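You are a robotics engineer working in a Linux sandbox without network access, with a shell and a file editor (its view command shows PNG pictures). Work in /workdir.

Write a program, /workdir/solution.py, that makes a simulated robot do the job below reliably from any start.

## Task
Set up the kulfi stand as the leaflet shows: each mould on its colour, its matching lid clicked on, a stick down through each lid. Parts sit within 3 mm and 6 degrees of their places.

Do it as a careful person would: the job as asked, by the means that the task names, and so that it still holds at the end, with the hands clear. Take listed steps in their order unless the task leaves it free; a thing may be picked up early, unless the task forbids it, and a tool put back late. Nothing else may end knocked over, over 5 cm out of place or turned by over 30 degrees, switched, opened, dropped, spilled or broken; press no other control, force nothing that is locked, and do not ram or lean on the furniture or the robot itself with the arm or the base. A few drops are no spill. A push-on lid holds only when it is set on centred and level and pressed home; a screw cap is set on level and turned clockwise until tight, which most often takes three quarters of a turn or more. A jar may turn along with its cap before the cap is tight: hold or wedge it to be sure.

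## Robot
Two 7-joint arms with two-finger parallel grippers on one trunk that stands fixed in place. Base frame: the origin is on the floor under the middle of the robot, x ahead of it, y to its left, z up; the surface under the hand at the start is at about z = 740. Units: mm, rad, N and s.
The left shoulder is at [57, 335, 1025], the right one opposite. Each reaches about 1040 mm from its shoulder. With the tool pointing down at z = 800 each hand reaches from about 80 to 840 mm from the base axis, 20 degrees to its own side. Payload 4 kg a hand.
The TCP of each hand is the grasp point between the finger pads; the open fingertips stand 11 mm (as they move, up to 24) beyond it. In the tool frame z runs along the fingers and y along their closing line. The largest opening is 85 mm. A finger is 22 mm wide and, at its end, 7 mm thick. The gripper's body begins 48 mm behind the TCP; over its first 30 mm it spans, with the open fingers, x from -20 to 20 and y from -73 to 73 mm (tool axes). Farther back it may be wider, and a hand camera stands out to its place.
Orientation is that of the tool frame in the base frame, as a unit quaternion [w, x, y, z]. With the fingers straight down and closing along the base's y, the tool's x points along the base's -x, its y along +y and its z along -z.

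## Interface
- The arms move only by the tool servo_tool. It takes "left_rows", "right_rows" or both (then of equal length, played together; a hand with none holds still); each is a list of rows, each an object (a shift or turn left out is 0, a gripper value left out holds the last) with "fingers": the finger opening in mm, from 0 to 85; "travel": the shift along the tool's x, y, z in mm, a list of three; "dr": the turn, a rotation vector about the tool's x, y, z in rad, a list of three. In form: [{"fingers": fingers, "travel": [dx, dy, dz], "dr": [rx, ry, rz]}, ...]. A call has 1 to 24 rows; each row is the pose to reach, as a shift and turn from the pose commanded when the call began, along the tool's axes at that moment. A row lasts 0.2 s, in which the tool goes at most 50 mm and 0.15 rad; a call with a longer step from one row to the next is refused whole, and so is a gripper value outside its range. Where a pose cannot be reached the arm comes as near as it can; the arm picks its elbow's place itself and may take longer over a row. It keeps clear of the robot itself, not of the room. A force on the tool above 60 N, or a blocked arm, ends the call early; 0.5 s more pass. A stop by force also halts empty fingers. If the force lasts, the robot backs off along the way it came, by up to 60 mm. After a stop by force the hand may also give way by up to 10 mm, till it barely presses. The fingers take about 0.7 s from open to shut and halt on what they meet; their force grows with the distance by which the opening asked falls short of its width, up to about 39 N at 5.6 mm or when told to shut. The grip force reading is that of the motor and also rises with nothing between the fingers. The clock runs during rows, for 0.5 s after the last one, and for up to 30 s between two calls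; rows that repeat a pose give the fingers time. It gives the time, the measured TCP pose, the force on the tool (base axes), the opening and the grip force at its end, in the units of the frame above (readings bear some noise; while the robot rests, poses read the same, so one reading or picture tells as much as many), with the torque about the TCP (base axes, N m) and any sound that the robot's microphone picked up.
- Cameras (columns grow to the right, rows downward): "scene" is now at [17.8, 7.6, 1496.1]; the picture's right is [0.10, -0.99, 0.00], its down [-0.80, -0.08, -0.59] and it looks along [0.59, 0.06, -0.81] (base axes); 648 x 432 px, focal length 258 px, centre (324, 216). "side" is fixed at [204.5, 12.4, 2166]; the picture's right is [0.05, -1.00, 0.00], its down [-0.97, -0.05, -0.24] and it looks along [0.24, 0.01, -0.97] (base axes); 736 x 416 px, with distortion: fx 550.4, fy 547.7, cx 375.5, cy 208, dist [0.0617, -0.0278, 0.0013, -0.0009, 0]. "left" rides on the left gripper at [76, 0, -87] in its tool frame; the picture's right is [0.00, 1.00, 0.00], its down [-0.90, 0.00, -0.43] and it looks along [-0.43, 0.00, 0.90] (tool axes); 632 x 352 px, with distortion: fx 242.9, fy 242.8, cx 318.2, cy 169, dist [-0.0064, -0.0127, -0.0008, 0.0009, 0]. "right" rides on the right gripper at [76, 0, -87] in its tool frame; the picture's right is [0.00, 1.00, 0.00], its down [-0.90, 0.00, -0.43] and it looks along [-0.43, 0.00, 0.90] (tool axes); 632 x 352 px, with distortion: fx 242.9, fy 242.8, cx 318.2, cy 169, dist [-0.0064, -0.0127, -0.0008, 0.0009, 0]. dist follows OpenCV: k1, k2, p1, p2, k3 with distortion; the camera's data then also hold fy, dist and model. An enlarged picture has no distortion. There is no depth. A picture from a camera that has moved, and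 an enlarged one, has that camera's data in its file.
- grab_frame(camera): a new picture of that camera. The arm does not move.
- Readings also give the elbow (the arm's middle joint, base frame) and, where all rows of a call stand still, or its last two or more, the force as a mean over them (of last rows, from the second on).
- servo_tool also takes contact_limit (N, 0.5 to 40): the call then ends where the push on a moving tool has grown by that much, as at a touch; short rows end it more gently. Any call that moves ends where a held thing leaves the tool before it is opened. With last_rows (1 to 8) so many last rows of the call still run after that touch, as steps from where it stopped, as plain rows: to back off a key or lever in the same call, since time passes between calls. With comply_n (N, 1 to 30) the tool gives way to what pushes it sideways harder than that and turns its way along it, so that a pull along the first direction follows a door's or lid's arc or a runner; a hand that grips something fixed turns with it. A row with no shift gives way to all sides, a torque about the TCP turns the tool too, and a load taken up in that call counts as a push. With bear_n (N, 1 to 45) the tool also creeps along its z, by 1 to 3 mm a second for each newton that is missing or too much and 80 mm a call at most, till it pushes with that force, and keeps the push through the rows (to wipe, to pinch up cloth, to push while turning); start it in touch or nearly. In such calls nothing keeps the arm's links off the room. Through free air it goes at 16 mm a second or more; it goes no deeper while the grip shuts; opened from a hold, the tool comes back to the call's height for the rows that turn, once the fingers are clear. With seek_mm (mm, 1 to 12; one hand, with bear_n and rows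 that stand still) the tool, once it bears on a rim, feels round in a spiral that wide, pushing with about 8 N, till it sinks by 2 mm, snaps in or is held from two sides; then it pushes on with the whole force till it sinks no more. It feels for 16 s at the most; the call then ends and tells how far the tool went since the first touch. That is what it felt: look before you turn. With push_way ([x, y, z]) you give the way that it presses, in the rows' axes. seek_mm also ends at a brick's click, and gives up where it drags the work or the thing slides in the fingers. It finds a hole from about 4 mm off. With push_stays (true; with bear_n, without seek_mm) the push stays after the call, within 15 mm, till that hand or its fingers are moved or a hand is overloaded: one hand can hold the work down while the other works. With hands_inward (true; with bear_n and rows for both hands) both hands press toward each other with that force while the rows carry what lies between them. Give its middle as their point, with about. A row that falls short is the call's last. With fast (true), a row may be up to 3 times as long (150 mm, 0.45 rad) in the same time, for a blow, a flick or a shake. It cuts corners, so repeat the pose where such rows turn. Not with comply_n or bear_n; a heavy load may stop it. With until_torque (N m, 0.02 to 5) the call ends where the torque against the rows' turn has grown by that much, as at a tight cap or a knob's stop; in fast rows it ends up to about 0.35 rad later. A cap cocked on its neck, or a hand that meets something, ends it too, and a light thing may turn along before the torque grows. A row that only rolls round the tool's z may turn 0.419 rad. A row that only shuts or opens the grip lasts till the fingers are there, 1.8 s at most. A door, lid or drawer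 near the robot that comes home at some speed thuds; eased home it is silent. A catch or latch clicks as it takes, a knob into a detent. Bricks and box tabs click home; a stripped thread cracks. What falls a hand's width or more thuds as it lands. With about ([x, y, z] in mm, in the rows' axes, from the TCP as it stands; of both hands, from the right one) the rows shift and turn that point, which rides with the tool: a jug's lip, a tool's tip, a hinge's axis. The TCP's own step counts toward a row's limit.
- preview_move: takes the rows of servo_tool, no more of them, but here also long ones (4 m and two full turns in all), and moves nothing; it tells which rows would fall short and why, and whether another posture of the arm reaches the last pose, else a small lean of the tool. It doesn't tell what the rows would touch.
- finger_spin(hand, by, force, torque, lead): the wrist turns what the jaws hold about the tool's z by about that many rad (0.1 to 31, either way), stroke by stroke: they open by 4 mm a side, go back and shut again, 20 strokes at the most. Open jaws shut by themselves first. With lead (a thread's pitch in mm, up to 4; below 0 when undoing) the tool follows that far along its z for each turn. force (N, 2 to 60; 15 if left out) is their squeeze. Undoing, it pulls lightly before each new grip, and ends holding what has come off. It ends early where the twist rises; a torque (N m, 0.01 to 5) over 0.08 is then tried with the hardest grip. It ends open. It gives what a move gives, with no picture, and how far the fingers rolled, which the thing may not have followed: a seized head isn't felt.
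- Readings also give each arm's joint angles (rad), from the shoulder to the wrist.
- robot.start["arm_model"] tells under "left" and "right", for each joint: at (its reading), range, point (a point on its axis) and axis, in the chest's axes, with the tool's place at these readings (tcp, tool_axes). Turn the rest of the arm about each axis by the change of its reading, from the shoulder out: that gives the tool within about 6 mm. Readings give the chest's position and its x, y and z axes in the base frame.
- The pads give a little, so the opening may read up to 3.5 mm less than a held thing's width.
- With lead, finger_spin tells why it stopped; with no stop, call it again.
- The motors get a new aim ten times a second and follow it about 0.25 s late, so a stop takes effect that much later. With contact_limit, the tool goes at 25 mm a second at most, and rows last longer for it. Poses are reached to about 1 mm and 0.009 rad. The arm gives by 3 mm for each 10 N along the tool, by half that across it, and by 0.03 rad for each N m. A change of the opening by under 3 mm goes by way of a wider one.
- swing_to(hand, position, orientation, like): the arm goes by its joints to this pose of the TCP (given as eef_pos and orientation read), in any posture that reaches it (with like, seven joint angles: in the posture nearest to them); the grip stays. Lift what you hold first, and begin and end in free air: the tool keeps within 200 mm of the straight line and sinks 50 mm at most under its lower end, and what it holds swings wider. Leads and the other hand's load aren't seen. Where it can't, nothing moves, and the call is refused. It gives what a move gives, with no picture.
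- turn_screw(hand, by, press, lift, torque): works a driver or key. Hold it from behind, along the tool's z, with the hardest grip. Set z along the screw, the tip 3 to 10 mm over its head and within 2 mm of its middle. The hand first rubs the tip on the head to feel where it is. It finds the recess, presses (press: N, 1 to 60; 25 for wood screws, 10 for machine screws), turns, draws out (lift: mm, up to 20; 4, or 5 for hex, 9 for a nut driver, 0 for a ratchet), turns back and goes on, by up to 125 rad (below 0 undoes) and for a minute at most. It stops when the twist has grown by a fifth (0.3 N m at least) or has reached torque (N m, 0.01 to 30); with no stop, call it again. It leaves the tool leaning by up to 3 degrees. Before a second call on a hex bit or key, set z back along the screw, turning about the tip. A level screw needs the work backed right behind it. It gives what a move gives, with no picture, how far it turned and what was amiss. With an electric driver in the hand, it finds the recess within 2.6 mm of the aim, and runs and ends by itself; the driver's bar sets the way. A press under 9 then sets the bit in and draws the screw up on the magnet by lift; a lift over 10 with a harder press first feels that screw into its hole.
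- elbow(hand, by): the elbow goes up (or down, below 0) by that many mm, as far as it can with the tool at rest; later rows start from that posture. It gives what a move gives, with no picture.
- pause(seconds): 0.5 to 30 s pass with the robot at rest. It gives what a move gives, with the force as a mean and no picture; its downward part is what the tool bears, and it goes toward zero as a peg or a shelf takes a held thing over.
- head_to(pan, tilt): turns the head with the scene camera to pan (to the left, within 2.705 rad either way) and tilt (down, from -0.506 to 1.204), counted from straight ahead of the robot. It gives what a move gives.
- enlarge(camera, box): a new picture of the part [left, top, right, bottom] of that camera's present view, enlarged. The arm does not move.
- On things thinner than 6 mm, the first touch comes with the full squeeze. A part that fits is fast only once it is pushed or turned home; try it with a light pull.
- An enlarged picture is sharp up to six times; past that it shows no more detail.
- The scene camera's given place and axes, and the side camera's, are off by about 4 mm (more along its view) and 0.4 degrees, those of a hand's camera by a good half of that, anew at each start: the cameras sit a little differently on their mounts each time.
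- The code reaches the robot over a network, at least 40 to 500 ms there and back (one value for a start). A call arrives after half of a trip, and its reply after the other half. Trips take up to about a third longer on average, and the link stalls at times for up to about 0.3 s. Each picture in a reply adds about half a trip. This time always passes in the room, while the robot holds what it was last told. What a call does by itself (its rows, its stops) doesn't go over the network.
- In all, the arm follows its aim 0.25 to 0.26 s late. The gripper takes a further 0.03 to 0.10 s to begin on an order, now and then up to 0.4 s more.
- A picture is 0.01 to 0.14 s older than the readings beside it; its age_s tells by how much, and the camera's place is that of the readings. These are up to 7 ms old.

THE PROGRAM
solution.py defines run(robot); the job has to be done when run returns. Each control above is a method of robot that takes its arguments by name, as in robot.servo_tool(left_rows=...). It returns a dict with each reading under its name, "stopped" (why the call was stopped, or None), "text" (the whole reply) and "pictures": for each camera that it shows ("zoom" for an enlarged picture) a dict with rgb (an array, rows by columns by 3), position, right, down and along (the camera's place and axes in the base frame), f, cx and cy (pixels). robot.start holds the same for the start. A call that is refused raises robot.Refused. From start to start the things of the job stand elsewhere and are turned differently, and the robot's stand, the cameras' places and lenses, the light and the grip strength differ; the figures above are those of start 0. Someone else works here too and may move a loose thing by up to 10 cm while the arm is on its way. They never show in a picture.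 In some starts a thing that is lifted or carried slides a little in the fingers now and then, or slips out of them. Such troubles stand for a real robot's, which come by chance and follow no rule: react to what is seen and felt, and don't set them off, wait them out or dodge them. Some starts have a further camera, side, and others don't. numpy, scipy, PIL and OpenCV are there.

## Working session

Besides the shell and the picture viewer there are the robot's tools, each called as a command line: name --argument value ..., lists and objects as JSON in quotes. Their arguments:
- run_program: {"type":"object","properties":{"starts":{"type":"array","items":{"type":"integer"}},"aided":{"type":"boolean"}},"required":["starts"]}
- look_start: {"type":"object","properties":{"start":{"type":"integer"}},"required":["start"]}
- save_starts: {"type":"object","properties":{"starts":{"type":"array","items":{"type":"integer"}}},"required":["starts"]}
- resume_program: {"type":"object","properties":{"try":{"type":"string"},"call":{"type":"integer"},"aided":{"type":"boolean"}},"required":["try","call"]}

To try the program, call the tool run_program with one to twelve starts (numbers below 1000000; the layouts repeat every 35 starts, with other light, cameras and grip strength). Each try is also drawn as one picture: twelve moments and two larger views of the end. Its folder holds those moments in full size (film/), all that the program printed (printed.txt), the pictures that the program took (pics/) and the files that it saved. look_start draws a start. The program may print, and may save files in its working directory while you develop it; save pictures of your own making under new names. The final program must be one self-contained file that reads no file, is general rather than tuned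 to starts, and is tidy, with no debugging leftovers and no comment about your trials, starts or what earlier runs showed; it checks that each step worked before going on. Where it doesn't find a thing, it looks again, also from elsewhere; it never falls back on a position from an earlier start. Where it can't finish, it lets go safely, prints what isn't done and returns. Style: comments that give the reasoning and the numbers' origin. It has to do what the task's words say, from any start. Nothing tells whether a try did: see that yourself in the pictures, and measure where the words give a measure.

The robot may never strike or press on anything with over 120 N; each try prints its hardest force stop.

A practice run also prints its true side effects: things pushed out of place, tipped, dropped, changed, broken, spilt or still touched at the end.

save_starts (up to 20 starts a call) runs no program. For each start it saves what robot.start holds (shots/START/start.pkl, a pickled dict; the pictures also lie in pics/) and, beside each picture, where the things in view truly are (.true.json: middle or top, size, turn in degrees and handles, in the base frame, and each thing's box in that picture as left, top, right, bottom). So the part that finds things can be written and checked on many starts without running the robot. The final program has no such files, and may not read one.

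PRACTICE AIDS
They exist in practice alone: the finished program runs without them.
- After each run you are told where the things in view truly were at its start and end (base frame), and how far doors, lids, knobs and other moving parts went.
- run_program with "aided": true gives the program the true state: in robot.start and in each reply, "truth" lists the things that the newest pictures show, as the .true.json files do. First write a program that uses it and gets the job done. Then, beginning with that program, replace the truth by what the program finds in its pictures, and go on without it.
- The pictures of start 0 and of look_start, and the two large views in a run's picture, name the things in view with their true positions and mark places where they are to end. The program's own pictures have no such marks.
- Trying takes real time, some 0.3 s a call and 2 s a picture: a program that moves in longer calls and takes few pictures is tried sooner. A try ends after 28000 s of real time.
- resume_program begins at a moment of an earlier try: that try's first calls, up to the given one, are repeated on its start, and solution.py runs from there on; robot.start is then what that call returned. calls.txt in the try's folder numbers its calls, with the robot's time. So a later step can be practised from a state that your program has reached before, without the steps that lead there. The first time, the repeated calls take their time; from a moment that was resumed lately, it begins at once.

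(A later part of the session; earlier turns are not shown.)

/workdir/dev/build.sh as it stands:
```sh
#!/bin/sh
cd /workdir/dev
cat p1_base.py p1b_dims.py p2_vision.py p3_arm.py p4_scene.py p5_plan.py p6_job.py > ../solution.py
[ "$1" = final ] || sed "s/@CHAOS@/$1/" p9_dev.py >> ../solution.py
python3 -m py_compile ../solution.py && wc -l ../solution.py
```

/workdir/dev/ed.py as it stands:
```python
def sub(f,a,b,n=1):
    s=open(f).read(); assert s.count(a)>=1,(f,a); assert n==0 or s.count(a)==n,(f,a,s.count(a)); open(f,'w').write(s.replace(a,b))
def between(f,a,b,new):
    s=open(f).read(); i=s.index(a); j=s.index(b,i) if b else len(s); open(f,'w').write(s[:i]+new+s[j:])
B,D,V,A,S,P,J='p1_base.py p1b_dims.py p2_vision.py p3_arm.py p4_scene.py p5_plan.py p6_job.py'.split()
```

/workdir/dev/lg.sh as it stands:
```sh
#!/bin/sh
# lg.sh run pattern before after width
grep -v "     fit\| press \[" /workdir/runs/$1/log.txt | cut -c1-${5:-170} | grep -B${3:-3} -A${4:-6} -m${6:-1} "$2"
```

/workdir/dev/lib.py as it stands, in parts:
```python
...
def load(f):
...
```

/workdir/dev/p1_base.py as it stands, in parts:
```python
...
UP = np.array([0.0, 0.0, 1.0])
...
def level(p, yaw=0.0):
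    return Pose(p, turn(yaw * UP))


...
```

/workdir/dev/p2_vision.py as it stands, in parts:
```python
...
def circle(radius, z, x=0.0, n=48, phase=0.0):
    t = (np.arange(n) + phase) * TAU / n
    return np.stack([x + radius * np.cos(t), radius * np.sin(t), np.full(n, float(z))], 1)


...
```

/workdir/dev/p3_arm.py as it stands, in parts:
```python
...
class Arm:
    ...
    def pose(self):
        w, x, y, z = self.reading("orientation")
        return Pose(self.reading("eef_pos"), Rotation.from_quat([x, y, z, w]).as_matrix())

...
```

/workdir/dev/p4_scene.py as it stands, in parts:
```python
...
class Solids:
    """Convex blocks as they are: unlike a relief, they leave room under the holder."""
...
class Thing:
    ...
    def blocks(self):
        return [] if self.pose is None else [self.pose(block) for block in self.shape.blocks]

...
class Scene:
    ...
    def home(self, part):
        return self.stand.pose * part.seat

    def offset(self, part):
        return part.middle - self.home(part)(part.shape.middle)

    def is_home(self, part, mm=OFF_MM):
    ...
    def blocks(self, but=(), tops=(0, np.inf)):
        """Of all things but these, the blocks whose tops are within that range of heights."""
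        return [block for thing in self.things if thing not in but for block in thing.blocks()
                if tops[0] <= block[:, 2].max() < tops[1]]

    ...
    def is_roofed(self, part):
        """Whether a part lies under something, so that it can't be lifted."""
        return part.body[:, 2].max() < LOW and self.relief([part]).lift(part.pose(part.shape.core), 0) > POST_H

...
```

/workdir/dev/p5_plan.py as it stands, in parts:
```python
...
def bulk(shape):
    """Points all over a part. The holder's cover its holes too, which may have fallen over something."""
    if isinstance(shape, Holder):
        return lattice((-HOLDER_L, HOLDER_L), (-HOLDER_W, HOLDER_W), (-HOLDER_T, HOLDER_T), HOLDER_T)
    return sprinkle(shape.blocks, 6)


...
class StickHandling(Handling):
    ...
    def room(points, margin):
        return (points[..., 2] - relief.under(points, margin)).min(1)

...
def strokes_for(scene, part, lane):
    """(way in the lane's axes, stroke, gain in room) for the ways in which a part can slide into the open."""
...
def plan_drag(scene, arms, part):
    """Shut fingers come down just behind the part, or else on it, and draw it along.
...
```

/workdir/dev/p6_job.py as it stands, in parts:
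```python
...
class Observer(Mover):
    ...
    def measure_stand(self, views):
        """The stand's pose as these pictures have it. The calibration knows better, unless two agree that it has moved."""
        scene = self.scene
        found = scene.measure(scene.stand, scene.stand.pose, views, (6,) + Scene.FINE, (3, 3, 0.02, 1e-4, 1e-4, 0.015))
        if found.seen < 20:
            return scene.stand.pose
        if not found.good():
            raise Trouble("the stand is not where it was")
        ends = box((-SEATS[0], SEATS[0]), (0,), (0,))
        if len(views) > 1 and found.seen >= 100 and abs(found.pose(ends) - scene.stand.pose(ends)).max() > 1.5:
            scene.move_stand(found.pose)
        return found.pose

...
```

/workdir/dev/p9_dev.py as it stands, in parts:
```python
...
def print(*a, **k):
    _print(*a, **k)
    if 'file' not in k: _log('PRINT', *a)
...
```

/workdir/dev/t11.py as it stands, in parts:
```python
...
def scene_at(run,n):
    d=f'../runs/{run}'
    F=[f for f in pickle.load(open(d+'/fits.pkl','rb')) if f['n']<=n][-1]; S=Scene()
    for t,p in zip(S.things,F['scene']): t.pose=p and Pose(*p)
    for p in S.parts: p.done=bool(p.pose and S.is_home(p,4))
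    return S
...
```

```bash
cd /workdir; for s in 1 3 5 15 17 18; do echo == $s; grep -h "CALIB\|STAND MOVED\| stand \[" runs/020_start$s/log.txt | cut -c1-150 | awk '/CALIB|STAND/{print prev; print} {prev=$0}' | head -24; done; python3 - <<'E'
import pickle
S=pickle.load(open('/workdir/runs/020_start15/fits.pkl','rb'))
t=S[-1]['truth']; T=t.get('things') if isinstance(t,dict) else t
for x in T: print(x)
E
```

```text
== 1
[23 t59]     fit 10 stand [574.6   0.4 750.7] d [ 1.3 -1.5 -0. ] tilt 0.0 sup 0.96 fill 1.00 n 1365
[23 t59] CALIB right [574.6   0.4 750.7] -90.00 [ 0.1  1.1 -5.7 -0.  -0.1 -0. ]
[43 t97]     fit 28 stand [574.2   0.9 750.7] d [ 0.7  0.7 -0. ] tilt 0.0 sup 0.93 fill 1.00 n 1359
[43 t97] CALIB left [574.2   0.9 750.7] -90.17 [ 0.4  1.3  4.   0.  -0.2 -0. ]
[754 t1373]     fit 751 stand [573.3   1.2 750.7] d [-1.1  0.5  0. ] tilt 0.0 sup 0.93 fill 0.93 n 212
[754 t1373] STAND MOVED [573.3   1.2 750.7] -90.37
== 3
[19 t42]     fit 9 stand [575.5  50.1 750.7] d [-1.  -2.5 -0. ] tilt 0.0 sup 0.96 fill 1.00 n 1349
[19 t42] CALIB right [575.5  50.1 750.7] -90.14 [-1.6  2.2  0.6  0.2 -0.1 -0.1]
[32 t67]     fit 22 stand [575.1  49.5 750.7] d [-0.2 -1.4 -0. ] tilt 0.0 sup 0.98 fill 1.00 n 1352
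[32 t67] CALIB left [575.1  49.5 750.7] -89.97 [-0.6 -1.5  1.  -0.1 -0.1  0.1]
== 5
[19 t46]     fit 9 stand [542.5 100.7 750.7] d [-2.1  2.8 -0. ] tilt 0.0 sup 0.94 fill 1.00 n 1394
[19 t46] CALIB right [542.5 100.7 750.7] 3.90 [-0.5 -1.3  1.2  0.2  0.1  0.2]
[32 t70]     fit 22 stand [542.9 100.  750.7] d [ 1.6  3.7 -0. ] tilt 0.0 sup 0.95 fill 1.00 n 1409
[32 t70] CALIB left [542.9 100.  750.7] 3.81 [ 0.1  2.3 -0.3 -0.2  0.1 -0.3]
[112 t197]     fit 109 stand [543.2  99.1 750.7] d [ 0.5 -1.3  0. ] tilt 0.0 sup 0.97 fill 1.00 n 188
[112 t197] STAND MOVED [543.2  99.1 750.7] 4.03
== 15
[25 t48]     fit 10 stand [554.6  36.7 750.7] d [-1.   0.4  0. ] tilt 0.0 sup 0.20 fill 0.21 n 1398
[32 t57] STAND MOVED [480.1  34.  750.7] 11.25
[49 t88]     fit 35 stand [469.6  25.2 750.7] d [-3.   1.8  0. ] tilt 0.0 sup 0.98 fill 1.00 n 1392
[49 t88] CALIB right [469.6  25.2 750.7] 11.14 [-0.5 -2.9  2.4  0.1 -0.1  0. ]
[69 t120]     fit 54 stand [469.2  24.9 750.7] d [-0.5 -1.   0. ] tilt 0.0 sup 0.95 fill 1.00 n 1352
[69 t120] CALIB left [469.2  24.9 750.7] 11.24 [-0.9 -0.8  1.8 -0.   0.2 -0.2]
[698 t1012]     fit 694 stand [469.3  23.4 750.7] d [-0.1 -1.7  0. ] tilt 0.0 sup 0.88 fill 1.00 n 224
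[698 t1012] STAND MOVED [469.3  23.4 750.7] 11.27
== 17
[25 t59]     fit 11 stand [625.1  -0.1 750.7] d [ 1.5 -1.9 -0. ] tilt 0.0 sup 0.96 fill 1.00 n 1368
[25 t59] CALIB right [625.1  -0.1 750.7] -90.12 [ 0.3  0.3 -4.  -0.2 -0.2  0. ]
[43 t95]     fit 29 stand [624.8  -0.7 750.7] d [ 2.3  0.6 -0. ] tilt 0.0 sup 0.96 fill 1.00 n 1360
[43 t95] CALIB left [624.8  -0.7 750.7] -89.99 [-1.9  1.6 -5.2 -0.1  0.2 -0.1]
== 18
[19 t43]     fit 9 stand [567.1  20.  750.7] d [-1.4 -1.2  0. ] tilt 0.0 sup 0.97 fill 1.00 n 1403
[19 t43] CALIB right [567.1  20.  750.7] -0.05 [-0.7 -0.2 -1.   0.1 -0.1  0.2]
[32 t68]     fit 22 stand [567.   19.5 750.7] d [-1.8 -3.2  0. ] tilt 0.0 sup 0.96 fill 1.00 n 1389
[32 t68] CALIB left [567.   19.5 750.7] 0.29 [-1.  -1.9  3.7  0.2  0.  -0.3]
{'name': 'kulfi stand', 'centre': [470.0, 26.0, 775.0], 'size': [296.0, 90.0, 71.0], 'yaw': 11.0, 'tilt': 0, 'foot_top_z': [740.0, 811.0]}
{'name': 'white mould holder', 'centre': [470.0, 25.0, 801.0], 'size': [292.0, 56.0, 8.0], 'yaw': 11.0, 'tilt': 0, 'foot_top_z': [797.0, 805.0]}
{'name': 'orange kulfi mould', 'centre': [377.0, 7.0, 793.0], 'size': [44.0, 44.0, 85.0], 'yaw': -156.0, 'tilt': 0, 'foot_top_z': [751.0, 836.0]}
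{'name': 'bamboo stick', 'centre': [377.0, 7.0, 822.0], 'size': [6.0, 6.0, 135.0], 'yaw': -70.0, 'tilt': 0, 'foot_top_z': [755.0, 890.0]}
{'name': 'green kulfi mould', 'centre': [439.0, 20.0, 794.0], 'size': [44.0, 44.0, 85.0], 'yaw': -29.0, 'tilt': 0, 'foot_top_z': [751.0, 836.0]}
{'name': 'bamboo stick', 'centre': [440.0, 20.0, 823.0], 'size': [6.0, 6.0, 135.0], 'yaw': -73.0, 'tilt': 1, 'foot_top_z': [755.0, 890.0]}
{'name': 'pink kulfi mould', 'centre': [499.0, 31.0, 793.0], 'size': [44.0, 44.0, 85.0], 'yaw': 123.0, 'tilt': 0, 'foot_top_z': [751.0, 836.0]}
{'name': 'bamboo stick', 'centre': [499.0, 32.0, 822.0], 'size': [6.0, 6.0, 135.0], 'yaw': -78.0, 'tilt': 0, 'foot_top_z': [755.0, 890.0]}
{'name': 'blue kulfi mould', 'centre': [561.0, 43.0, 793.0], 'size': [44.0, 44.0, 85.0], 'yaw': 45.0, 'tilt': 0, 'foot_top_z': [751.0, 836.0]}
{'name': 'bamboo stick', 'centre': [561.0, 43.0, 823.0], 'size': [6.0, 6.0, 135.0], 'yaw': -83.0, 'tilt': 2, 'foot_top_z': [755.0, 890.0]}
{'name': 'orange mould lid', 'centre': [377.0, 7.0, 838.0], 'size': [51.0, 51.0, 21.0], 'yaw': -40.0, 'tilt': 0, 'foot_top_z': [827.0, 848.0]}
{'name': 'green mould lid', 'centre': [439.0, 20.0, 838.0], 'size': [51.0, 51.0, 21.0], 'yaw': 10.0, 'tilt': 0, 'foot_top_z': [827.0, 848.0]}
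{'name': 'pink mould lid', 'centre': [499.0, 31.0, 838.0], 'size': [51.0, 51.0, 21.0], 'yaw': 86.0, 'tilt': 0, 'foot_top_z': [827.0, 848.0]}
{'name': 'blue mould lid', 'centre': [561.0, 43.0, 838.0], 'size': [51.0, 51.0, 21.0], 'yaw': -142.0, 'tilt': 0, 'foot_top_z': [827.0, 848.0]}
{'name': 'kulfi parts board', 'centre': [636.0, 271.0, 759.0], 'size': [180.0, 310.0, 38.0], 'yaw': -80.0, 'tilt': 0, 'foot_top_z': [740.0, 778.0]}
{'name': 'kulfi parts board', 'centre': [615.0, -270.0, 749.0], 'size': [180.0, 310.0, 18.0], 'yaw': -78.0, 'tilt': 0, 'foot_top_z': [740.0, 758.0]}
```

```bash
cd /workdir/dev; python3 - <<'E'
from ed import *
sub(S,'''        return part.middle - self.home(part)(part.shape.middle)
''','''        off = part.middle - self.home(part)(part.shape.middle)
        if part in self.sticks and -5 < off[2] < 0:
            off[2] = 0   # the mould's floor lets it no lower; its pale top only seems to end early
        return off
''')
sub(J,'''        """The stand's pose as these pictures have it. The calibration knows better, unless two agree that it has moved."""
''','''        """The stand's pose as these pictures have it. With parts on it little of its stripes shows, which
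        may put it 2 mm off: the calibration knows better, unless two pictures agree on more than that."""
''')
sub(J,"abs(found.pose(ends) - scene.stand.pose(ends)).max() > 1.5","abs(found.pose(ends) - scene.stand.pose(ends)).max() > 2.5")
E
./build.sh "lid:0.55,holder:0.8,mould:0.15,stick:0.2"
```

```text
2435 ../solution.py
```

run_program --starts '[12,14,0,2,4,13,16,19]' --aided true

```text
start 12: the program ran to its end; ended at 942 s after 575 calls; force stops 0; side effects: none; picture: runs/021_start12/film.png
truly, at the start (base frame, mm): kulfi stand middle [587.0, 84.0, 775.0], turned -172.0 degrees; white mould holder middle [621.0, 372.0, 754.0], turned 12.0 degrees; orange kulfi mould middle [686.0, -69.0, 782.0], turned -18.0 degrees; bamboo stick middle [529.0, 254.0, 817.0], turned -78.0 degrees; green kulfi mould middle [544.0, -37.0, 782.0], turned -16.0 degrees; bamboo stick middle [603.0, 270.0, 817.0], turned -78.0 degrees; pink kulfi mould middle [427.0, -37.0, 783.0], turned 164.0 degrees; bamboo stick middle [677.0, 285.0, 817.0], turned -78.0 degrees; blue kulfi mould middle [387.0, -322.0, 783.0], turned 150.0 degrees; bamboo stick middle [752.0, 300.0, 817.0], turned -78.0 degrees; orange mould lid middle [392.0, -171.0, 750.0], turned 135.0 degrees; green mould lid middle [653.0, -381.0, 750.0], turned -13.0 degrees; pink mould lid middle [485.0, -380.0, 750.0], turned 109.0 degrees; blue mould lid middle [507.0, -140.0, 750.0], turned 85.0 degrees; kulfi parts board middle [630.0, 328.0, 759.0], turned -78.0 degrees; kulfi parts board middle [581.0, -252.0, 749.0], turned -86.0 degrees
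truly, at the end (base frame, mm): kulfi stand middle [587.0, 84.0, 775.0], turned -172.0 degrees; white mould holder middle [587.0, 84.0, 801.0], turned 8.0 degrees; orange kulfi mould middle [679.0, 96.0, 793.0], turned -14.0 degrees; bamboo stick middle [679.0, 96.0, 822.0], turned -77.0 degrees; green kulfi mould middle [617.0, 88.0, 793.0], turned -15.0 degrees; bamboo stick middle [616.0, 88.0, 822.0], turned -78.0 degrees; pink kulfi mould middle [555.0, 79.0, 793.0], turned 165.0 degrees; bamboo stick middle [555.0, 80.0, 822.0], turned -77.0 degrees; blue kulfi mould middle [495.0, 71.0, 793.0], turned 162.0 degrees; bamboo stick middle [494.0, 72.0, 823.0], turned -83.0 degrees; orange mould lid middle [679.0, 96.0, 838.0], turned 155.0 degrees; green mould lid middle [617.0, 88.0, 838.0], turned 42.0 degrees; pink mould lid middle [555.0, 79.0, 838.0], turned 168.0 degrees; blue mould lid middle [495.0, 71.0, 838.0], turned -7.0 degrees
The left arm was stopped: chaos: the held thing left the tool.
The left arm was stopped: chaos: the held thing left the tool.
The right arm was stopped: stopped in row 4 (right hand): the held thing left the tool; the commanded pose is now the measured one.
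The right arm was stopped: chaos: the held thing left the tool.
The kulfi stand is set up.
calls 575 pics 136 real 950 cpu 74

start 14: the program ran to its end; ended at 1235 s after 756 calls; force stops 0; side effects: none; picture: runs/021_start14/film.png
truly, at the start (base frame, mm): kulfi stand middle [491.0, -10.0, 775.0], turned -34.0 degrees; white mould holder middle [662.0, 321.0, 754.0], turned 14.0 degrees; orange kulfi mould middle [466.0, -340.0, 782.0], turned 150.0 degrees; bamboo stick middle [574.0, 200.0, 817.0], turned -76.0 degrees; green kulfi mould middle [555.0, -438.0, 782.0], turned -76.0 degrees; bamboo stick middle [648.0, 218.0, 817.0], turned -76.0 degrees; pink kulfi mould middle [731.0, -67.0, 782.0], turned 98.0 degrees; bamboo stick middle [722.0, 236.0, 817.0], turned -76.0 degrees; blue kulfi mould middle [708.0, -430.0, 783.0], turned 161.0 degrees; bamboo stick middle [795.0, 254.0, 817.0], turned -76.0 degrees; orange mould lid middle [626.0, -342.0, 760.0], turned -85.0 degrees; green mould lid middle [829.0, -397.0, 750.0], turned 126.0 degrees; pink mould lid middle [464.0, -232.0, 750.0], turned 149.0 degrees; blue mould lid middle [737.0, -285.0, 760.0], turned -57.0 degrees; kulfi parts board middle [661.0, -294.0, 749.0], turned -85.0 degrees; kulfi parts board middle [672.0, 277.0, 759.0], turned -76.0 degrees
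truly, at the end (base frame, mm): kulfi stand middle [491.0, -10.0, 775.0], turned -34.0 degrees; white mould holder middle [491.0, -10.0, 801.0], turned -34.0 degrees; orange kulfi mould middle [413.0, 42.0, 793.0], turned 116.0 degrees; bamboo stick middle [412.0, 42.0, 822.0], turned -78.0 degrees; green kulfi mould middle [466.0, 9.0, 793.0], turned -81.0 degrees; bamboo stick middle [466.0, 10.0, 822.0], turned -74.0 degrees; pink kulfi mould middle [515.0, -27.0, 793.0], turned 90.0 degrees; bamboo stick middle [515.0, -27.0, 822.0], turned -102.0 degrees; blue kulfi mould middle [569.0, -61.0, 793.0], turned 161.0 degrees; bamboo stick middle [569.0, -61.0, 822.0], turned -96.0 degrees; orange mould lid middle [413.0, 42.0, 838.0], turned -90.0 degrees; green mould lid middle [466.0, 9.0, 838.0], turned 156.0 degrees; pink mould lid middle [515.0, -27.0, 838.0], turned 138.0 degrees; blue mould lid middle [569.0, -61.0, 838.0], turned -27.0 degrees
The left arm was stopped: chaos: the held thing left the tool.
The right arm was stopped: chaos: the held thing left the tool.
The right arm was stopped: chaos: the held thing left the tool.
The right arm was stopped: chaos: the held thing left the tool.
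The right arm was stopped: chaos: the held thing left the tool.
The left arm was stopped: chaos: the held thing left the tool.
The left arm was stopped: chaos: the held thing left the tool.
The kulfi stand is set up.
calls 756 pics 183 real 1205 cpu 110

start 0: the program ran to its end; ended at 766 s after 423 calls; force stops 0; side effects: none; picture: runs/021_start0/film.png
truly, at the start (base frame, mm): kulfi stand middle [451.0, 3.0, 775.0], turned 174.0 degrees; white mould holder middle [624.0, 367.0, 754.0], turned 12.0 degrees; orange kulfi mould middle [713.0, 51.0, 782.0], turned 173.0 degrees; bamboo stick middle [532.0, 249.0, 817.0], turned -78.0 degrees; green kulfi mould middle [645.0, -367.0, 782.0], turned 161.0 degrees; bamboo stick middle [606.0, 265.0, 817.0], turned -78.0 degrees; pink kulfi mould middle [490.0, -129.0, 782.0], turned -41.0 degrees; bamboo stick middle [681.0, 280.0, 817.0], turned -78.0 degrees; blue kulfi mould middle [580.0, -166.0, 792.0], turned 9.0 degrees; bamboo stick middle [755.0, 296.0, 817.0], turned -78.0 degrees; orange mould lid middle [823.0, -264.0, 750.0], turned -80.0 degrees; green mould lid middle [441.0, -207.0, 759.0], turned -118.0 degrees; pink mould lid middle [708.0, -262.0, 760.0], turned 71.0 degrees; blue mould lid middle [420.0, -294.0, 750.0], turned 46.0 degrees; kulfi parts board middle [633.0, 323.0, 759.0], turned -78.0 degrees; kulfi parts board middle [607.0, -250.0, 749.0], turned -83.0 degrees
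truly, at the end (base frame, mm): kulfi stand middle [451.0, 3.0, 775.0], turned 174.0 degrees; white mould holder middle [451.0, 3.0, 801.0], turned -6.0 degrees; orange kulfi mould middle [543.0, -7.0, 793.0], turned 169.0 degrees; bamboo stick middle [544.0, -6.0, 822.0], turned -80.0 degrees; green kulfi mould middle [483.0, -1.0, 793.0], turned 160.0 degrees; bamboo stick middle [482.0, -1.0, 822.0], turned -78.0 degrees; pink kulfi mould middle [421.0, 7.0, 793.0], turned -45.0 degrees; bamboo stick middle [420.0, 8.0, 823.0], turned -78.0 degrees; blue kulfi mould middle [359.0, 14.0, 793.0], turned 12.0 degrees; bamboo stick middle [360.0, 15.0, 822.0], turned -68.0 degrees; orange mould lid middle [543.0, -7.0, 838.0], turned -144.0 degrees; green mould lid middle [483.0, -1.0, 838.0], turned -127.0 degrees; pink mould lid middle [421.0, 7.0, 838.0], turned 26.0 degrees; blue mould lid middle [359.0, 14.0, 838.0], turned 47.0 degrees
The right arm was stopped: chaos: the held thing left the tool.
The kulfi stand is set up.
calls 423 pics 107 real 804 cpu 78

start 2: the program ran to its end; ended at 485 s after 232 calls; force stops 0; side effects: none; picture: runs/021_start2/film.png
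truly, at the start (base frame, mm): kulfi stand middle [452.0, 26.0, 775.0], turned -20.0 degrees; white mould holder middle [600.0, 315.0, 754.0], turned 14.0 degrees; orange kulfi mould middle [395.0, -368.0, 782.0], turned 63.0 degrees; bamboo stick middle [514.0, 193.0, 817.0], turned -76.0 degrees; green kulfi mould middle [396.0, -285.0, 782.0], turned -37.0 degrees; bamboo stick middle [587.0, 212.0, 817.0], turned -76.0 degrees; pink kulfi mould middle [661.0, -385.0, 782.0], turned 88.0 degrees; bamboo stick middle [661.0, 231.0, 817.0], turned -76.0 degrees; blue kulfi mould middle [673.0, -97.0, 783.0], turned 27.0 degrees; bamboo stick middle [734.0, 250.0, 817.0], turned -75.0 degrees; orange mould lid middle [402.0, -137.0, 750.0], turned -77.0 degrees; green mould lid middle [543.0, -167.0, 756.0], turned 60.0 degrees; pink mould lid middle [819.0, -300.0, 750.0], turned -99.0 degrees; blue mould lid middle [498.0, -434.0, 750.0], turned -2.0 degrees; kulfi parts board middle [593.0, -273.0, 749.0], turned -82.0 degrees; kulfi parts board middle [611.0, 272.0, 759.0], turned -75.0 degrees
truly, at the end (base frame, mm): kulfi stand middle [452.0, 26.0, 775.0], turned -20.0 degrees; white mould holder middle [454.0, 111.0, 744.0], turned -20.0 degrees; orange kulfi mould middle [395.0, -368.0, 782.0], turned 63.0 degrees; bamboo stick middle [514.0, 193.0, 817.0], turned -76.0 degrees; green kulfi mould middle [396.0, -285.0, 782.0], turned -37.0 degrees; bamboo stick middle [587.0, 212.0, 817.0], turned -76.0 degrees; pink kulfi mould middle [661.0, -385.0, 782.0], turned 88.0 degrees; bamboo stick middle [661.0, 231.0, 817.0], turned -76.0 degrees; blue kulfi mould middle [673.0, -97.0, 783.0], turned 27.0 degrees; bamboo stick middle [735.0, 250.0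, 817.0], turned -75.0 degrees; orange mould lid middle [402.0, -137.0, 750.0], turned -77.0 degrees; green mould lid middle [543.0, -167.0, 756.0], turned 60.0 degrees; pink mould lid middle [819.0, -300.0, 750.0], turned -99.0 degrees; blue mould lid middle [498.0, -434.0, 750.0], turned -2.0 degrees
The left arm was stopped: chaos: the held thing left the tool.
There is no way to get at the holder.
There is no way to get at the holder.
There is no way to get at the holder.
There is no way to get at the holder.
There is no way to get at the holder.
There is no way to get at the holder.
There is no way to get at the holder.
There is no way to get at the holder.
There is no way to get at the holder.
There is no way to get at the holder.
Not done: holder, orange mould, green mould, pink mould, blue mould, orange lid, green lid, pink lid, blue lid, stick for the orange mould, stick for the green mould, stick for the pink mould, stick for the blue mould.
calls 232 pics 103 real 553 cpu 117

start 4: the program ran to its end; ended at 840 s after 581 calls; force stops 0; side effects: none; picture: runs/021_start4/film.png
truly, at the start (base frame, mm): kulfi stand middle [575.0, 50.0, 775.0], turned -90.0 degrees; white mould holder middle [605.0, 376.0, 754.0], turned 14.0 degrees; orange kulfi mould middle [669.0, 58.0, 782.0], turned -142.0 degrees; bamboo stick middle [518.0, 254.0, 817.0], turned -76.0 degrees; green kulfi mould middle [405.0, -40.0, 782.0], turned -107.0 degrees; bamboo stick middle [591.0, 273.0, 817.0], turned -76.0 degrees; pink kulfi mould middle [535.0, -190.0, 792.0], turned 125.0 degrees; bamboo stick middle [665.0, 291.0, 817.0], turned -76.0 degrees; blue kulfi mould middle [411.0, -202.0, 757.0], turned 105.0 degrees; bamboo stick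 middle [739.0, 309.0, 817.0], turned -76.0 degrees; orange mould lid middle [568.0, -294.0, 760.0], turned -159.0 degrees; green mould lid middle [726.0, -386.0, 750.0], turned -138.0 degrees; pink mould lid middle [478.0, -338.0, 760.0], turned 29.0 degrees; blue mould lid middle [683.0, -50.0, 750.0], turned 3.0 degrees; kulfi parts board middle [616.0, 332.0, 759.0], turned -76.0 degrees; kulfi parts board middle [618.0, -255.0, 749.0], turned -82.0 degrees
truly, at the end (base frame, mm): kulfi stand middle [575.0, 50.0, 775.0], turned -90.0 degrees; white mould holder middle [575.0, 49.0, 801.0], turned 90.0 degrees; orange kulfi mould middle [575.0, 142.0, 793.0], turned 154.0 degrees; bamboo stick middle [575.0, 142.0, 822.0], turned -88.0 degrees; green kulfi mould middle [574.0, 81.0, 793.0], turned -56.0 degrees; bamboo stick middle [573.0, 81.0, 822.0], turned -138.0 degrees; pink kulfi mould middle [575.0, 18.0, 793.0], turned 92.0 degrees; bamboo stick middle [575.0, 18.0, 823.0], turned -74.0 degrees; blue kulfi mould middle [575.0, -44.0, 793.0], turned 44.0 degrees; bamboo stick middle [575.0, -45.0, 822.0], turned -52.0 degrees; orange mould lid middle [575.0, 142.0, 838.0], turned -131.0 degrees; green mould lid middle [574.0, 81.0, 838.0], turned -167.0 degrees; pink mould lid middle [575.0, 18.0, 838.0], turned 27.0 degrees; blue mould lid middle [575.0, -44.0, 838.0], turned -112.0 degrees
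The left arm was stopped: chaos: the held thing left the tool.
The right arm does not get to [ 617. -166.  913.].
The right arm was stopped: chaos: the held thing left the tool.
The right arm was stopped: chaos: the held thing left the tool.
The green lid has been moved.
The kulfi stand is set up.
calls 581 pics 141 real 900 cpu 82

start 13: the program ran to its end; ended at 900 s after 606 calls; force stops 0; side effects: none; picture: runs/021_start13/film.png
truly, at the start (base frame, mm): kulfi stand middle [625.0, 100.0, 775.0], turned -90.0 degrees; white mould holder middle [664.0, 419.0, 754.0], turned 11.0 degrees; orange kulfi mould middle [576.0, -349.0, 782.0], turned -107.0 degrees; bamboo stick middle [571.0, 302.0, 817.0], turned -79.0 degrees; green kulfi mould middle [456.0, -33.0, 782.0], turned 17.0 degrees; bamboo stick middle [645.0, 316.0, 817.0], turned -79.0 degrees; pink kulfi mould middle [487.0, -112.0, 757.0], turned -156.0 degrees; bamboo stick middle [720.0, 331.0, 817.0], turned -79.0 degrees; blue kulfi mould middle [757.0, 67.0, 782.0], turned -157.0 degrees; bamboo stick middle [794.0, 345.0, 817.0], turned -79.0 degrees; orange mould lid middle [732.0, -90.0, 760.0], turned -56.0 degrees; green mould lid middle [815.0, -218.0, 760.0], turned 140.0 degrees; pink mould lid middle [729.0, -331.0, 750.0], turned -83.0 degrees; blue mould lid middle [504.0, -240.0, 758.0], turned -22.0 degrees; kulfi parts board middle [673.0, 375.0, 759.0], turned -79.0 degrees; kulfi parts board middle [663.0, -201.0, 749.0], turned -74.0 degrees
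truly, at the end (base frame, mm): kulfi stand middle [625.0, 100.0, 775.0], turned -90.0 degrees; white mould holder middle [625.0, 100.0, 801.0], turned 90.0 degrees; orange kulfi mould middle [625.0, 193.0, 793.0], turned 163.0 degrees; bamboo stick middle [624.0, 193.0, 823.0], turned -143.0 degrees; green kulfi mould middle [625.0, 131.0, 793.0], turned 23.0 degrees; bamboo stick middle [625.0, 132.0, 822.0], turned -80.0 degrees; pink kulfi mould middle [625.0, 70.0, 793.0], turned -151.0 degrees; bamboo stick middle [626.0, 70.0, 822.0], turned -38.0 degrees; blue kulfi mould middle [624.0, 7.0, 793.0], turned 159.0 degrees; bamboo stick middle [624.0, 8.0, 822.0], turned -143.0 degrees; orange mould lid middle [625.0, 193.0, 838.0], turned -72.0 degrees; green mould lid middle [625.0, 131.0, 838.0], turned 112.0 degrees; pink mould lid middle [625.0, 70.0, 838.0], turned -111.0 degrees; blue mould lid middle [624.0, 7.0, 838.0], turned -51.0 degrees
The left arm was stopped: chaos: the held thing left the tool.
The right arm was stopped: chaos: the held thing left the tool.
The right arm was stopped: chaos: the held thing left the tool.
The left arm was stopped: chaos: the held thing left the tool.
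The kulfi stand is set up.
calls 606 pics 141 real 1004 cpu 126

start 16: the program ran to its end; ended at 890 s after 617 calls; force stops 0; side effects: none; picture: runs/021_start16/film.png
truly, at the start (base frame, mm): kulfi stand middle [575.0, 150.0, 775.0], turned -90.0 degrees; white mould holder middle [605.0, 476.0, 754.0], turned 12.0 degrees; orange kulfi mould middle [437.0, 134.0, 782.0], turned -73.0 degrees; bamboo stick middle [514.0, 357.0, 817.0], turned -78.0 degrees; green kulfi mould middle [707.0, 91.0, 782.0], turned -24.0 degrees; bamboo stick middle [588.0, 373.0, 817.0], turned -78.0 degrees; pink kulfi mould middle [445.0, -20.0, 757.0], turned -169.0 degrees; bamboo stick middle [663.0, 389.0, 817.0], turned -78.0 degrees; blue kulfi mould middle [707.0, 25.0, 782.0], turned 88.0 degrees; bamboo stick middle [737.0, 405.0, 817.0], turned -78.0 degrees; orange mould lid middle [645.0, -126.0, 760.0], turned 64.0 degrees; green mould lid middle [779.0, -192.0, 756.0], turned -105.0 degrees; pink mould lid middle [831.0, -109.0, 750.0], turned -11.0 degrees; blue mould lid middle [553.0, -265.0, 750.0], turned 174.0 degrees; kulfi parts board middle [615.0, -120.0, 749.0], turned -78.0 degrees; kulfi parts board middle [615.0, 432.0, 759.0], turned -78.0 degrees
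truly, at the end (base frame, mm): kulfi stand middle [575.0, 150.0, 775.0], turned -90.0 degrees; white mould holder middle [575.0, 150.0, 801.0], turned 90.0 degrees; orange kulfi mould middle [575.0, 243.0, 793.0], turned -74.0 degrees; bamboo stick middle [574.0, 243.0, 823.0], turned -81.0 degrees; green kulfi mould middle [575.0, 182.0, 793.0], turned -29.0 degrees; bamboo stick middle [575.0, 181.0, 822.0], turned -145.0 degrees; pink kulfi mould middle [575.0, 119.0, 793.0], turned 105.0 degrees; bamboo stick middle [575.0, 119.0, 822.0], turned -82.0 degrees; blue kulfi mould middle [575.0, 57.0, 793.0], turned 47.0 degrees; bamboo stick middle [576.0, 57.0, 822.0], turned -17.0 degrees; orange mould lid middle [575.0, 243.0, 838.0], turned 48.0 degrees; green mould lid middle [575.0, 182.0, 838.0], turned 20.0 degrees; pink mould lid middle [575.0, 119.0, 838.0], turned 10.0 degrees; blue mould lid middle [575.0, 57.0, 838.0], turned 173.0 degrees; kulfi parts board middle [614.0, 431.0, 759.0], turned -78.0 degrees
The left arm was stopped: stopped in row 5 (left hand): the held thing left the tool; the commanded pose is now the measured one.
The left arm was stopped: chaos: the held thing left the tool.
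The right arm was stopped: stopped in row 9 (right hand): the held thing left the tool; the commanded pose is now the measured one.
The left arm was stopped: chaos: the held thing left the tool.
The kulfi stand is set up.
calls 617 pics 139 real 936 cpu 104

start 19: the program ran to its end; ended at 783 s after 544 calls; force stops 0; side effects: none; picture: runs/021_start19/film.png
truly, at the start (base frame, mm): kulfi stand middle [575.0, 0.0, 775.0], turned -90.0 degrees; white mould holder middle [605.0, 314.0, 754.0], turned 12.0 degrees; orange kulfi mould middle [654.0, -270.0, 792.0], turned 46.0 degrees; bamboo stick middle [514.0, 196.0, 817.0], turned -78.0 degrees; green kulfi mould middle [465.0, -12.0, 782.0], turned 6.0 degrees; bamboo stick middle [588.0, 211.0, 817.0], turned -78.0 degrees; pink kulfi mould middle [575.0, -334.0, 792.0], turned 55.0 degrees; bamboo stick middle [662.0, 227.0, 817.0], turned -78.0 degrees; blue kulfi mould middle [655.0, -124.0, 757.0], turned -178.0 degrees; bamboo stick middle [736.0, 243.0, 817.0], turned -78.0 degrees; orange mould lid middle [445.0, -154.0, 750.0], turned 124.0 degrees; green mould lid middle [800.0, -353.0, 750.0], turned 57.0 degrees; pink mould lid middle [482.0, -380.0, 758.0], turned 6.0 degrees; blue mould lid middle [430.0, -294.0, 750.0], turned 40.0 degrees; kulfi parts board middle [614.0, 270.0, 759.0], turned -78.0 degrees; kulfi parts board middle [617.0, -274.0, 749.0], turned -78.0 degrees
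truly, at the end (base frame, mm): kulfi stand middle [575.0, 0.0, 775.0], turned -90.0 degrees; white mould holder middle [575.0, 1.0, 801.0], turned -90.0 degrees; orange kulfi mould middle [574.0, 94.0, 793.0], turned 121.0 degrees; bamboo stick middle [575.0, 95.0, 822.0], turned -124.0 degrees; green kulfi mould middle [576.0, 32.0, 793.0], turned -49.0 degrees; bamboo stick middle [577.0, 32.0, 822.0], turned -78.0 degrees; pink kulfi mould middle [576.0, -30.0, 793.0], turned -2.0 degrees; bamboo stick middle [576.0, -31.0, 822.0], turned -137.0 degrees; blue kulfi mould middle [575.0, -93.0, 793.0], turned 84.0 degrees; bamboo stick middle [575.0, -93.0, 822.0], turned -140.0 degrees; orange mould lid middle [574.0, 94.0, 838.0], turned 14.0 degrees; green mould lid middle [576.0, 32.0, 838.0], turned 23.0 degrees; pink mould lid middle [576.0, -30.0, 838.0], turned -13.0 degrees; blue mould lid middle [575.0, -93.0, 838.0], turned 85.0 degrees
The right arm was stopped: chaos: the held thing left the tool.
The left arm was stopped: chaos: the held thing left the tool.
The right arm was stopped: chaos: the held thing left the tool.
The right arm was stopped: chaos: the held thing left the tool.
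The kulfi stand is set up.
calls 544 pics 141 real 864 cpu 80
```

View /workdir/runs/021_start2/film.png

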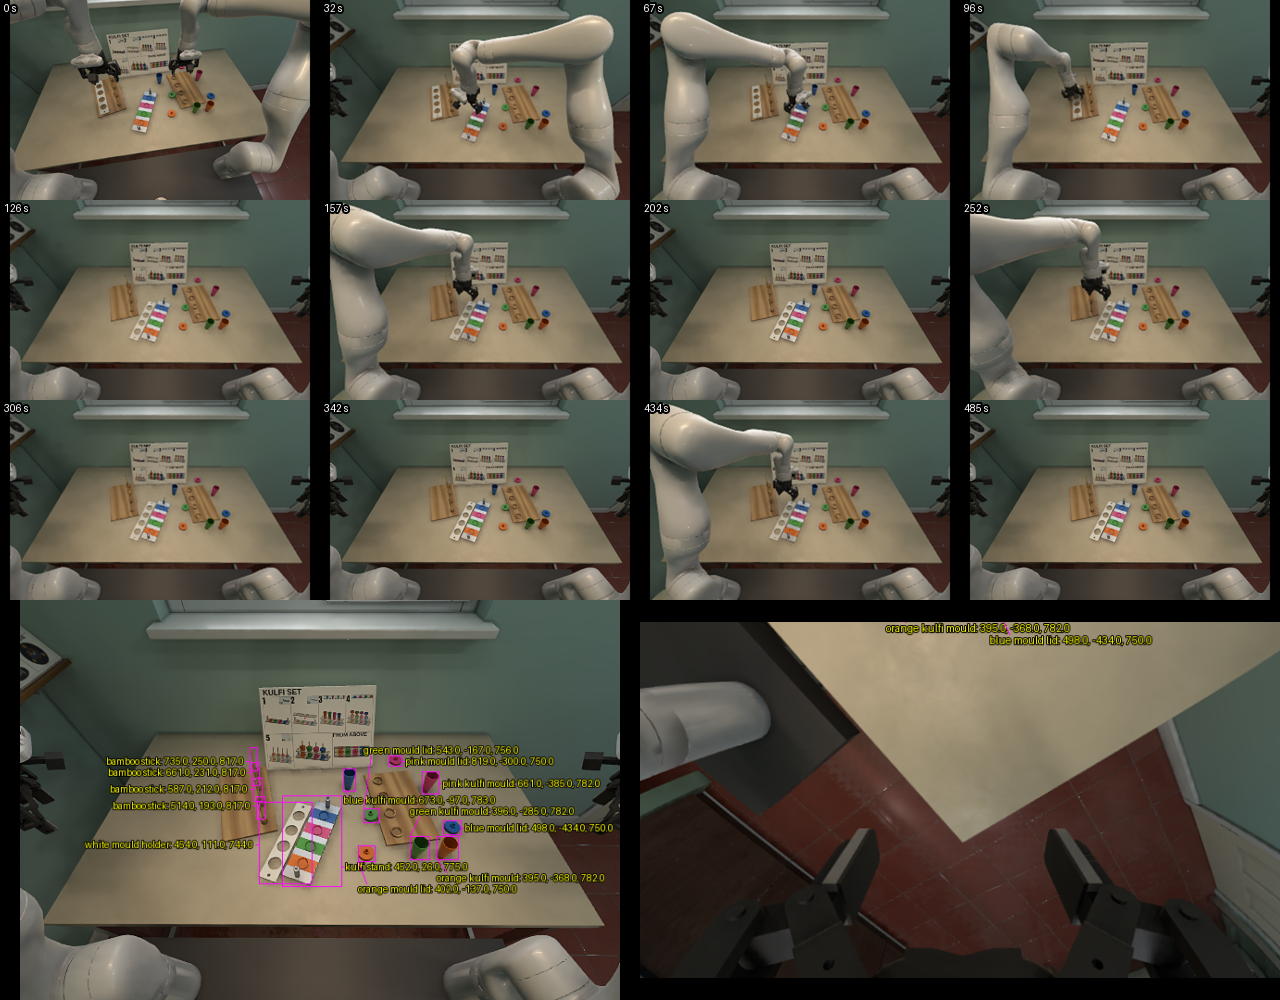

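```bash
cd /workdir/dev; cat t11.py; ./lg.sh 021_start2 "CHAOS" 3 30 200
```

```text
from show import *
from t10 import FakeRig
def scene_at(run,n):
    d=f'../runs/{run}'
    F=[f for f in pickle.load(open(d+'/fits.pkl','rb')) if f['n']<=n][-1]; S=Scene()
    for t,p in zip(S.things,F['scene']): t.pose=p and Pose(*p)
    for p in S.parts: p.done=bool(p.pose and S.is_home(p,4))
    return S
arms=[Arm(FakeRig,n) for n in('left','right')]
if __name__=='__main__':
    S=scene_at('015_start19',140); m=S.moulds[3]
    print([(t.name,t.pose and t.middle) for t in S.things]); print(m.pose.p,m.pose.axis)
    G=list(grips_on(S,arms,m,m.pose,HANDLINGS[Mould][3])); print(len(G))
    for g in G[:40]: print(g.arm.name,round(g.cost,1),g.hold.axis,g.hold.p,g.pick.axis)
    print(plan_grip(S,arms,m))
    import time; t=time.time(); g=plan_grip(S,arms,m); print(time.time()-t,g.handling.grip_at,g.wayside.p,g.wayside.axis,g.cost)
[53 t105] FETCHED holder left lean -0 cost 1.1 [ 0.8  0.  18.5] 
[59 t113]   in hand [ 1.5  0.7 18.7] lean -0.1 0.2  ERR [-0.1 -0.6 -1.5] tilt 0
[61 t117]   !! servo_tool None thud [448.7  27.  844.1] [ 330.6 -559.9 1060.4]
[61 t117] CHAOS drop holder [448.7  27.  844.1]
[63 t120]   grip 0 -> 0.0 F [-0.2 -0.5  0. ]
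[63 t120] PRINT The left arm was stopped: chaos: the held thing left the tool.
[70 t127] SURVEY 67 missing [] [('stand', 452, 26, 751, 0), ('leaflet', 777, 8, 740, 0), ('board wit', 612, 272, 750, 0), ('board wit', 591, -272, 750, 0), ('holder', 454, 111, 744, 0), ('orange mo', 
[77 t148] FOUND holder [453.6 110.4 744.2] tilt 0  ERR [-0.4 -0.6  0.2] tilt 0
[80 t157]   seen holder [453.1 110.4 742.7] tilt 0  ERR [-0.9 -0.6 -1.3] tilt 0
[80 t157] PRINT There is no way to get at the holder.
[87 t166] SURVEY 84 missing [] [('stand', 452, 26, 751, 0), ('leaflet', 777, 8, 740, 0), ('board wit', 612, 272, 750, 0), ('board wit', 591, -272, 750, 0), ('holder', 454, 111, 744, 0), ('orange mo', 
[94 t184] FOUND holder [453.6 110.3 744.1] tilt 0  ERR [-0.4 -0.7  0.1] tilt 0
[97 t192]   seen holder [453.1 110.8 742.8] tilt 0  ERR [-0.9 -0.2 -1.2] tilt 0
[97 t192] PRINT There is no way to get at the holder.
[104 t202] SURVEY 101 missing [] [('stand', 452, 26, 751, 0), ('leaflet', 777, 8, 740, 0), ('board wit', 612, 272, 750, 0), ('board wit', 591, -272, 750, 0), ('holder', 454, 111, 744, 0), ('orange mo'
[111 t220] FOUND holder [453.7 110.5 744. ] tilt 0  ERR [-0.3 -0.5 -0. ] tilt 0
[114 t229]   seen holder [452.9 110.7 743.1] tilt 0  ERR [-1.1 -0.3 -0.9] tilt 0
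[114 t229] PRINT There is no way to get at the holder.
[121 t238] SURVEY 118 missing [] [('stand', 452, 26, 751, 0), ('leaflet', 777, 8, 740, 0), ('board wit', 612, 272, 750, 0), ('board wit', 591, -272, 750, 0), ('holder', 454, 111, 744, 0), ('orange mo'
[128 t257] FOUND holder [453.5 110.3 744.2] tilt 0  ERR [-0.5 -0.7  0.2] tilt 0
[131 t264]   seen holder [452.8 110.5 742.9] tilt 0  ERR [-1.2 -0.5 -1.1] tilt 0
[131 t264] PRINT There is no way to get at the holder.
[137 t272] SURVEY 134 missing [] [('stand', 452, 26, 751, 0), ('leaflet', 777, 8, 740, 0), ('board wit', 612, 272, 750, 0), ('board wit', 591, -272, 750, 0), ('holder', 454, 111, 744, 0), ('orange mo'
[142 t288] FOUND holder [453.5 110.4 744.2] tilt 0  ERR [-0.5 -0.6  0.2] tilt 0
[145 t298]   seen holder [453.2 110.6 742.7] tilt 0  ERR [-0.8 -0.4 -1.3] tilt 0
[145 t298] PRINT There is no way to get at the holder.
[151 t306] SURVEY 148 missing [] [('stand', 452, 26, 751, 0), ('leaflet', 777, 8, 740, 0), ('board wit', 612, 272, 750, 0), ('board wit', 591, -272, 750, 0), ('holder', 454, 111, 744, 0), ('orange mo'
[158 t324] FOUND holder [453.6 110.3 744.3] tilt 0  ERR [-0.4 -0.7  0.3] tilt 0
[161 t333]   seen holder [453.  110.5 742.8] tilt 0  ERR [-1.  -0.5 -1.2] tilt 0
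[161 t333] PRINT There is no way to get at the holder.
[168 t342] SURVEY 165 missing [] [('stand', 452, 26, 751, 0), ('leaflet', 777, 8, 740, 0), ('board wit', 612, 272, 750, 0), ('board wit', 591, -272, 750, 0), ('holder', 454, 111, 744, 0), ('orange mo'
[173 t358] FOUND holder [453.4 110.6 744. ] tilt 0  ERR [-0.6 -0.4 -0. ] tilt 0
[176 t366]   seen holder [453.1 110.7 742.9] tilt 0  ERR [-0.9 -0.3 -1.1] tilt 0
[176 t366] PRINT There is no way to get at the holder.
```

```bash
cd /workdir/dev; cat > t22.py <<'E'
from t11 import *
S=scene_at('021_start2',97); h=S.holder
print(h.pose.p,np.degrees(h.pose.yaw),h.pose.axis, S.is_roofed(h))
lane=level(h.middle*[1,1,0],h.pose.yaw)
for w,s,g in strokes_for(S,h,lane): print(w,s,g)
import time;t=time.time();print(plan_drag(S,arms,h),time.time()-t)
solids=Solids(S.blocks([h])); pts=h.pose(bulk(h.shape))+2*UP; print(solids.room(pts))
for way in circle(1,0,n=12): print(way,[round(solids.room(pts+k*(lane.R@way)),1) for k in range(0,100,10)])
E
python3 t22.py; head -20 show.py
```

```text
[453.57 110.34 744.12] 160.1767223694417 [0.   0.01 1.  ] False
None 0.49632740020751953
5.606831716783859
[1. 0. 0.] [np.float64(5.6), np.float64(5.6), np.float64(5.6), np.float64(5.6), np.float64(5.6), np.float64(5.6), np.float64(5.6), np.float64(5.6), np.float64(5.6), np.float64(5.6)]
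[0.87 0.5  0.  ] [np.float64(5.6), np.float64(0.6), np.float64(-4.3), np.float64(-4.5), np.float64(-4.5), np.float64(-4.5), np.float64(-4.6), np.float64(-4.6), np.float64(-4.6), np.float64(-4.6)]
[0.5  0.87 0.  ] [np.float64(5.6), np.float64(-2.9), np.float64(-4.5), np.float64(-4.6), np.float64(-4.6), np.float64(-4.7), np.float64(-4.7), np.float64(-4.8), np.float64(-4.8), np.float64(-4.8)]
[0. 1. 0.] [np.float64(5.6), np.float64(-4.3), np.float64(-4.5), np.float64(-4.6), np.float64(-4.7), np.float64(-4.7), np.float64(-4.8), np.float64(-4.9), np.float64(-4.9), np.float64(-4.9)]
[-0.5   0.87  0.  ] [np.float64(5.6), np.float64(-3.0), np.float64(-4.5), np.float64(-4.6), np.float64(-4.7), np.float64(-4.7), np.float64(-4.8), np.float64(-4.8), np.float64(-4.9), np.float64(-4.9)]
[-0.87  0.5   0.  ] [np.float64(5.6), np.float64(0.7), np.float64(-4.3), np.float64(-4.5), np.float64(-4.6), np.float64(-4.6), np.float64(-4.6), np.float64(-4.7), np.float64(-4.7), np.float64(-4.7)]
[-1.  0.  0.] [np.float64(5.6), np.float64(5.6), np.float64(5.6), np.float64(5.7), np.float64(5.8), np.float64(5.9), np.float64(6.0), np.float64(6.1), np.float64(6.2), np.float64(6.3)]
[-0.87 -0.5   0.  ] [np.float64(5.6), np.float64(8.6), np.float64(5.2), np.float64(1.6), np.float64(-2.1), np.float64(-4.1), np.float64(-4.1), np.float64(-4.1), np.float64(-4.1), np.float64(-4.1)]
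[-0.5  -0.87  0.  ] [np.float64(5.6), np.float64(6.2), np.float64(-0.3), np.float64(-4.1), np.float64(-4.1), np.float64(-4.1), np.float64(-4.1), np.float64(-4.1), np.float64(-4.1), np.float64(-4.1)]
[-0. -1.  0.] [np.float64(5.6), np.float64(4.6), np.float64(-2.7), np.float64(-4.1), np.float64(-4.1), np.float64(-4.1), np.float64(-4.1), np.float64(-4.1), np.float64(-4.1), np.float64(-4.1)]
[ 0.5  -0.87  0.  ] [np.float64(5.6), np.float64(5.1), np.float64(-0.3), np.float64(-4.1), np.float64(-4.1), np.float64(-4.1), np.float64(-4.1), np.float64(-4.1), np.float64(-4.1), np.float64(-4.1)]
[ 0.87 -0.5   0.  ] [np.float64(5.6), np.float64(8.3), np.float64(4.1), np.float64(1.6), np.float64(-2.9), np.float64(-4.0), np.float64(-4.0), np.float64(-4.0), np.float64(-4.0), np.float64(-4.0)]
from lib import *
import sys
SH={t.name:t.shape for t in Scene().things}
def getview(run,n):
    d=f'{_d}/../runs/{run}'
    F={f['n']:f for f in pickle.load(open(d+'/fits.pkl','rb'))}; f=F[n]
    cam=Camera(); cam.error=f['fits'][-1][-1] if f['fits'] else f['error']; cam.table=f['table'] if f['table'] is not None else [g['table'] for g in F.values() if g['name']==f['name']][-1]
    v=loadpic(sorted((p for p in glob.glob(d+'/pics/*.png') if '/000_' not in p),key=lambda p:int(os.path.basename(p).split('_')[0]))[sorted(F).index(n)-len(F)],cam); v.hidden=cv2.imdecode(f['hidden'],0); v.tool=f['tool'] and Pose(*f['tool']); v.fits=f['fits']; v.truth=f.get('truth'); v.name=f['name']
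    for k,sh in ((2,SH['board with sockets']),(3,SH['board with rings'])):
        if f.get('scene') and f['scene'][k]:
            for b in sh.blocks: v.paint(v.wooden,Pose(*f['scene'][k])(b),1,2.0)
    return v
import lib; _d=lib._d
if __name__=='__main__':
    ims=[]; mat=None
    for a in sys.argv[1:]:
        if a.startswith('m='): mat=a[2:]; continue
        run,ns=a.split(':')
        for n in ns.split(','):
            v=getview(run,int(n)); best={}
```

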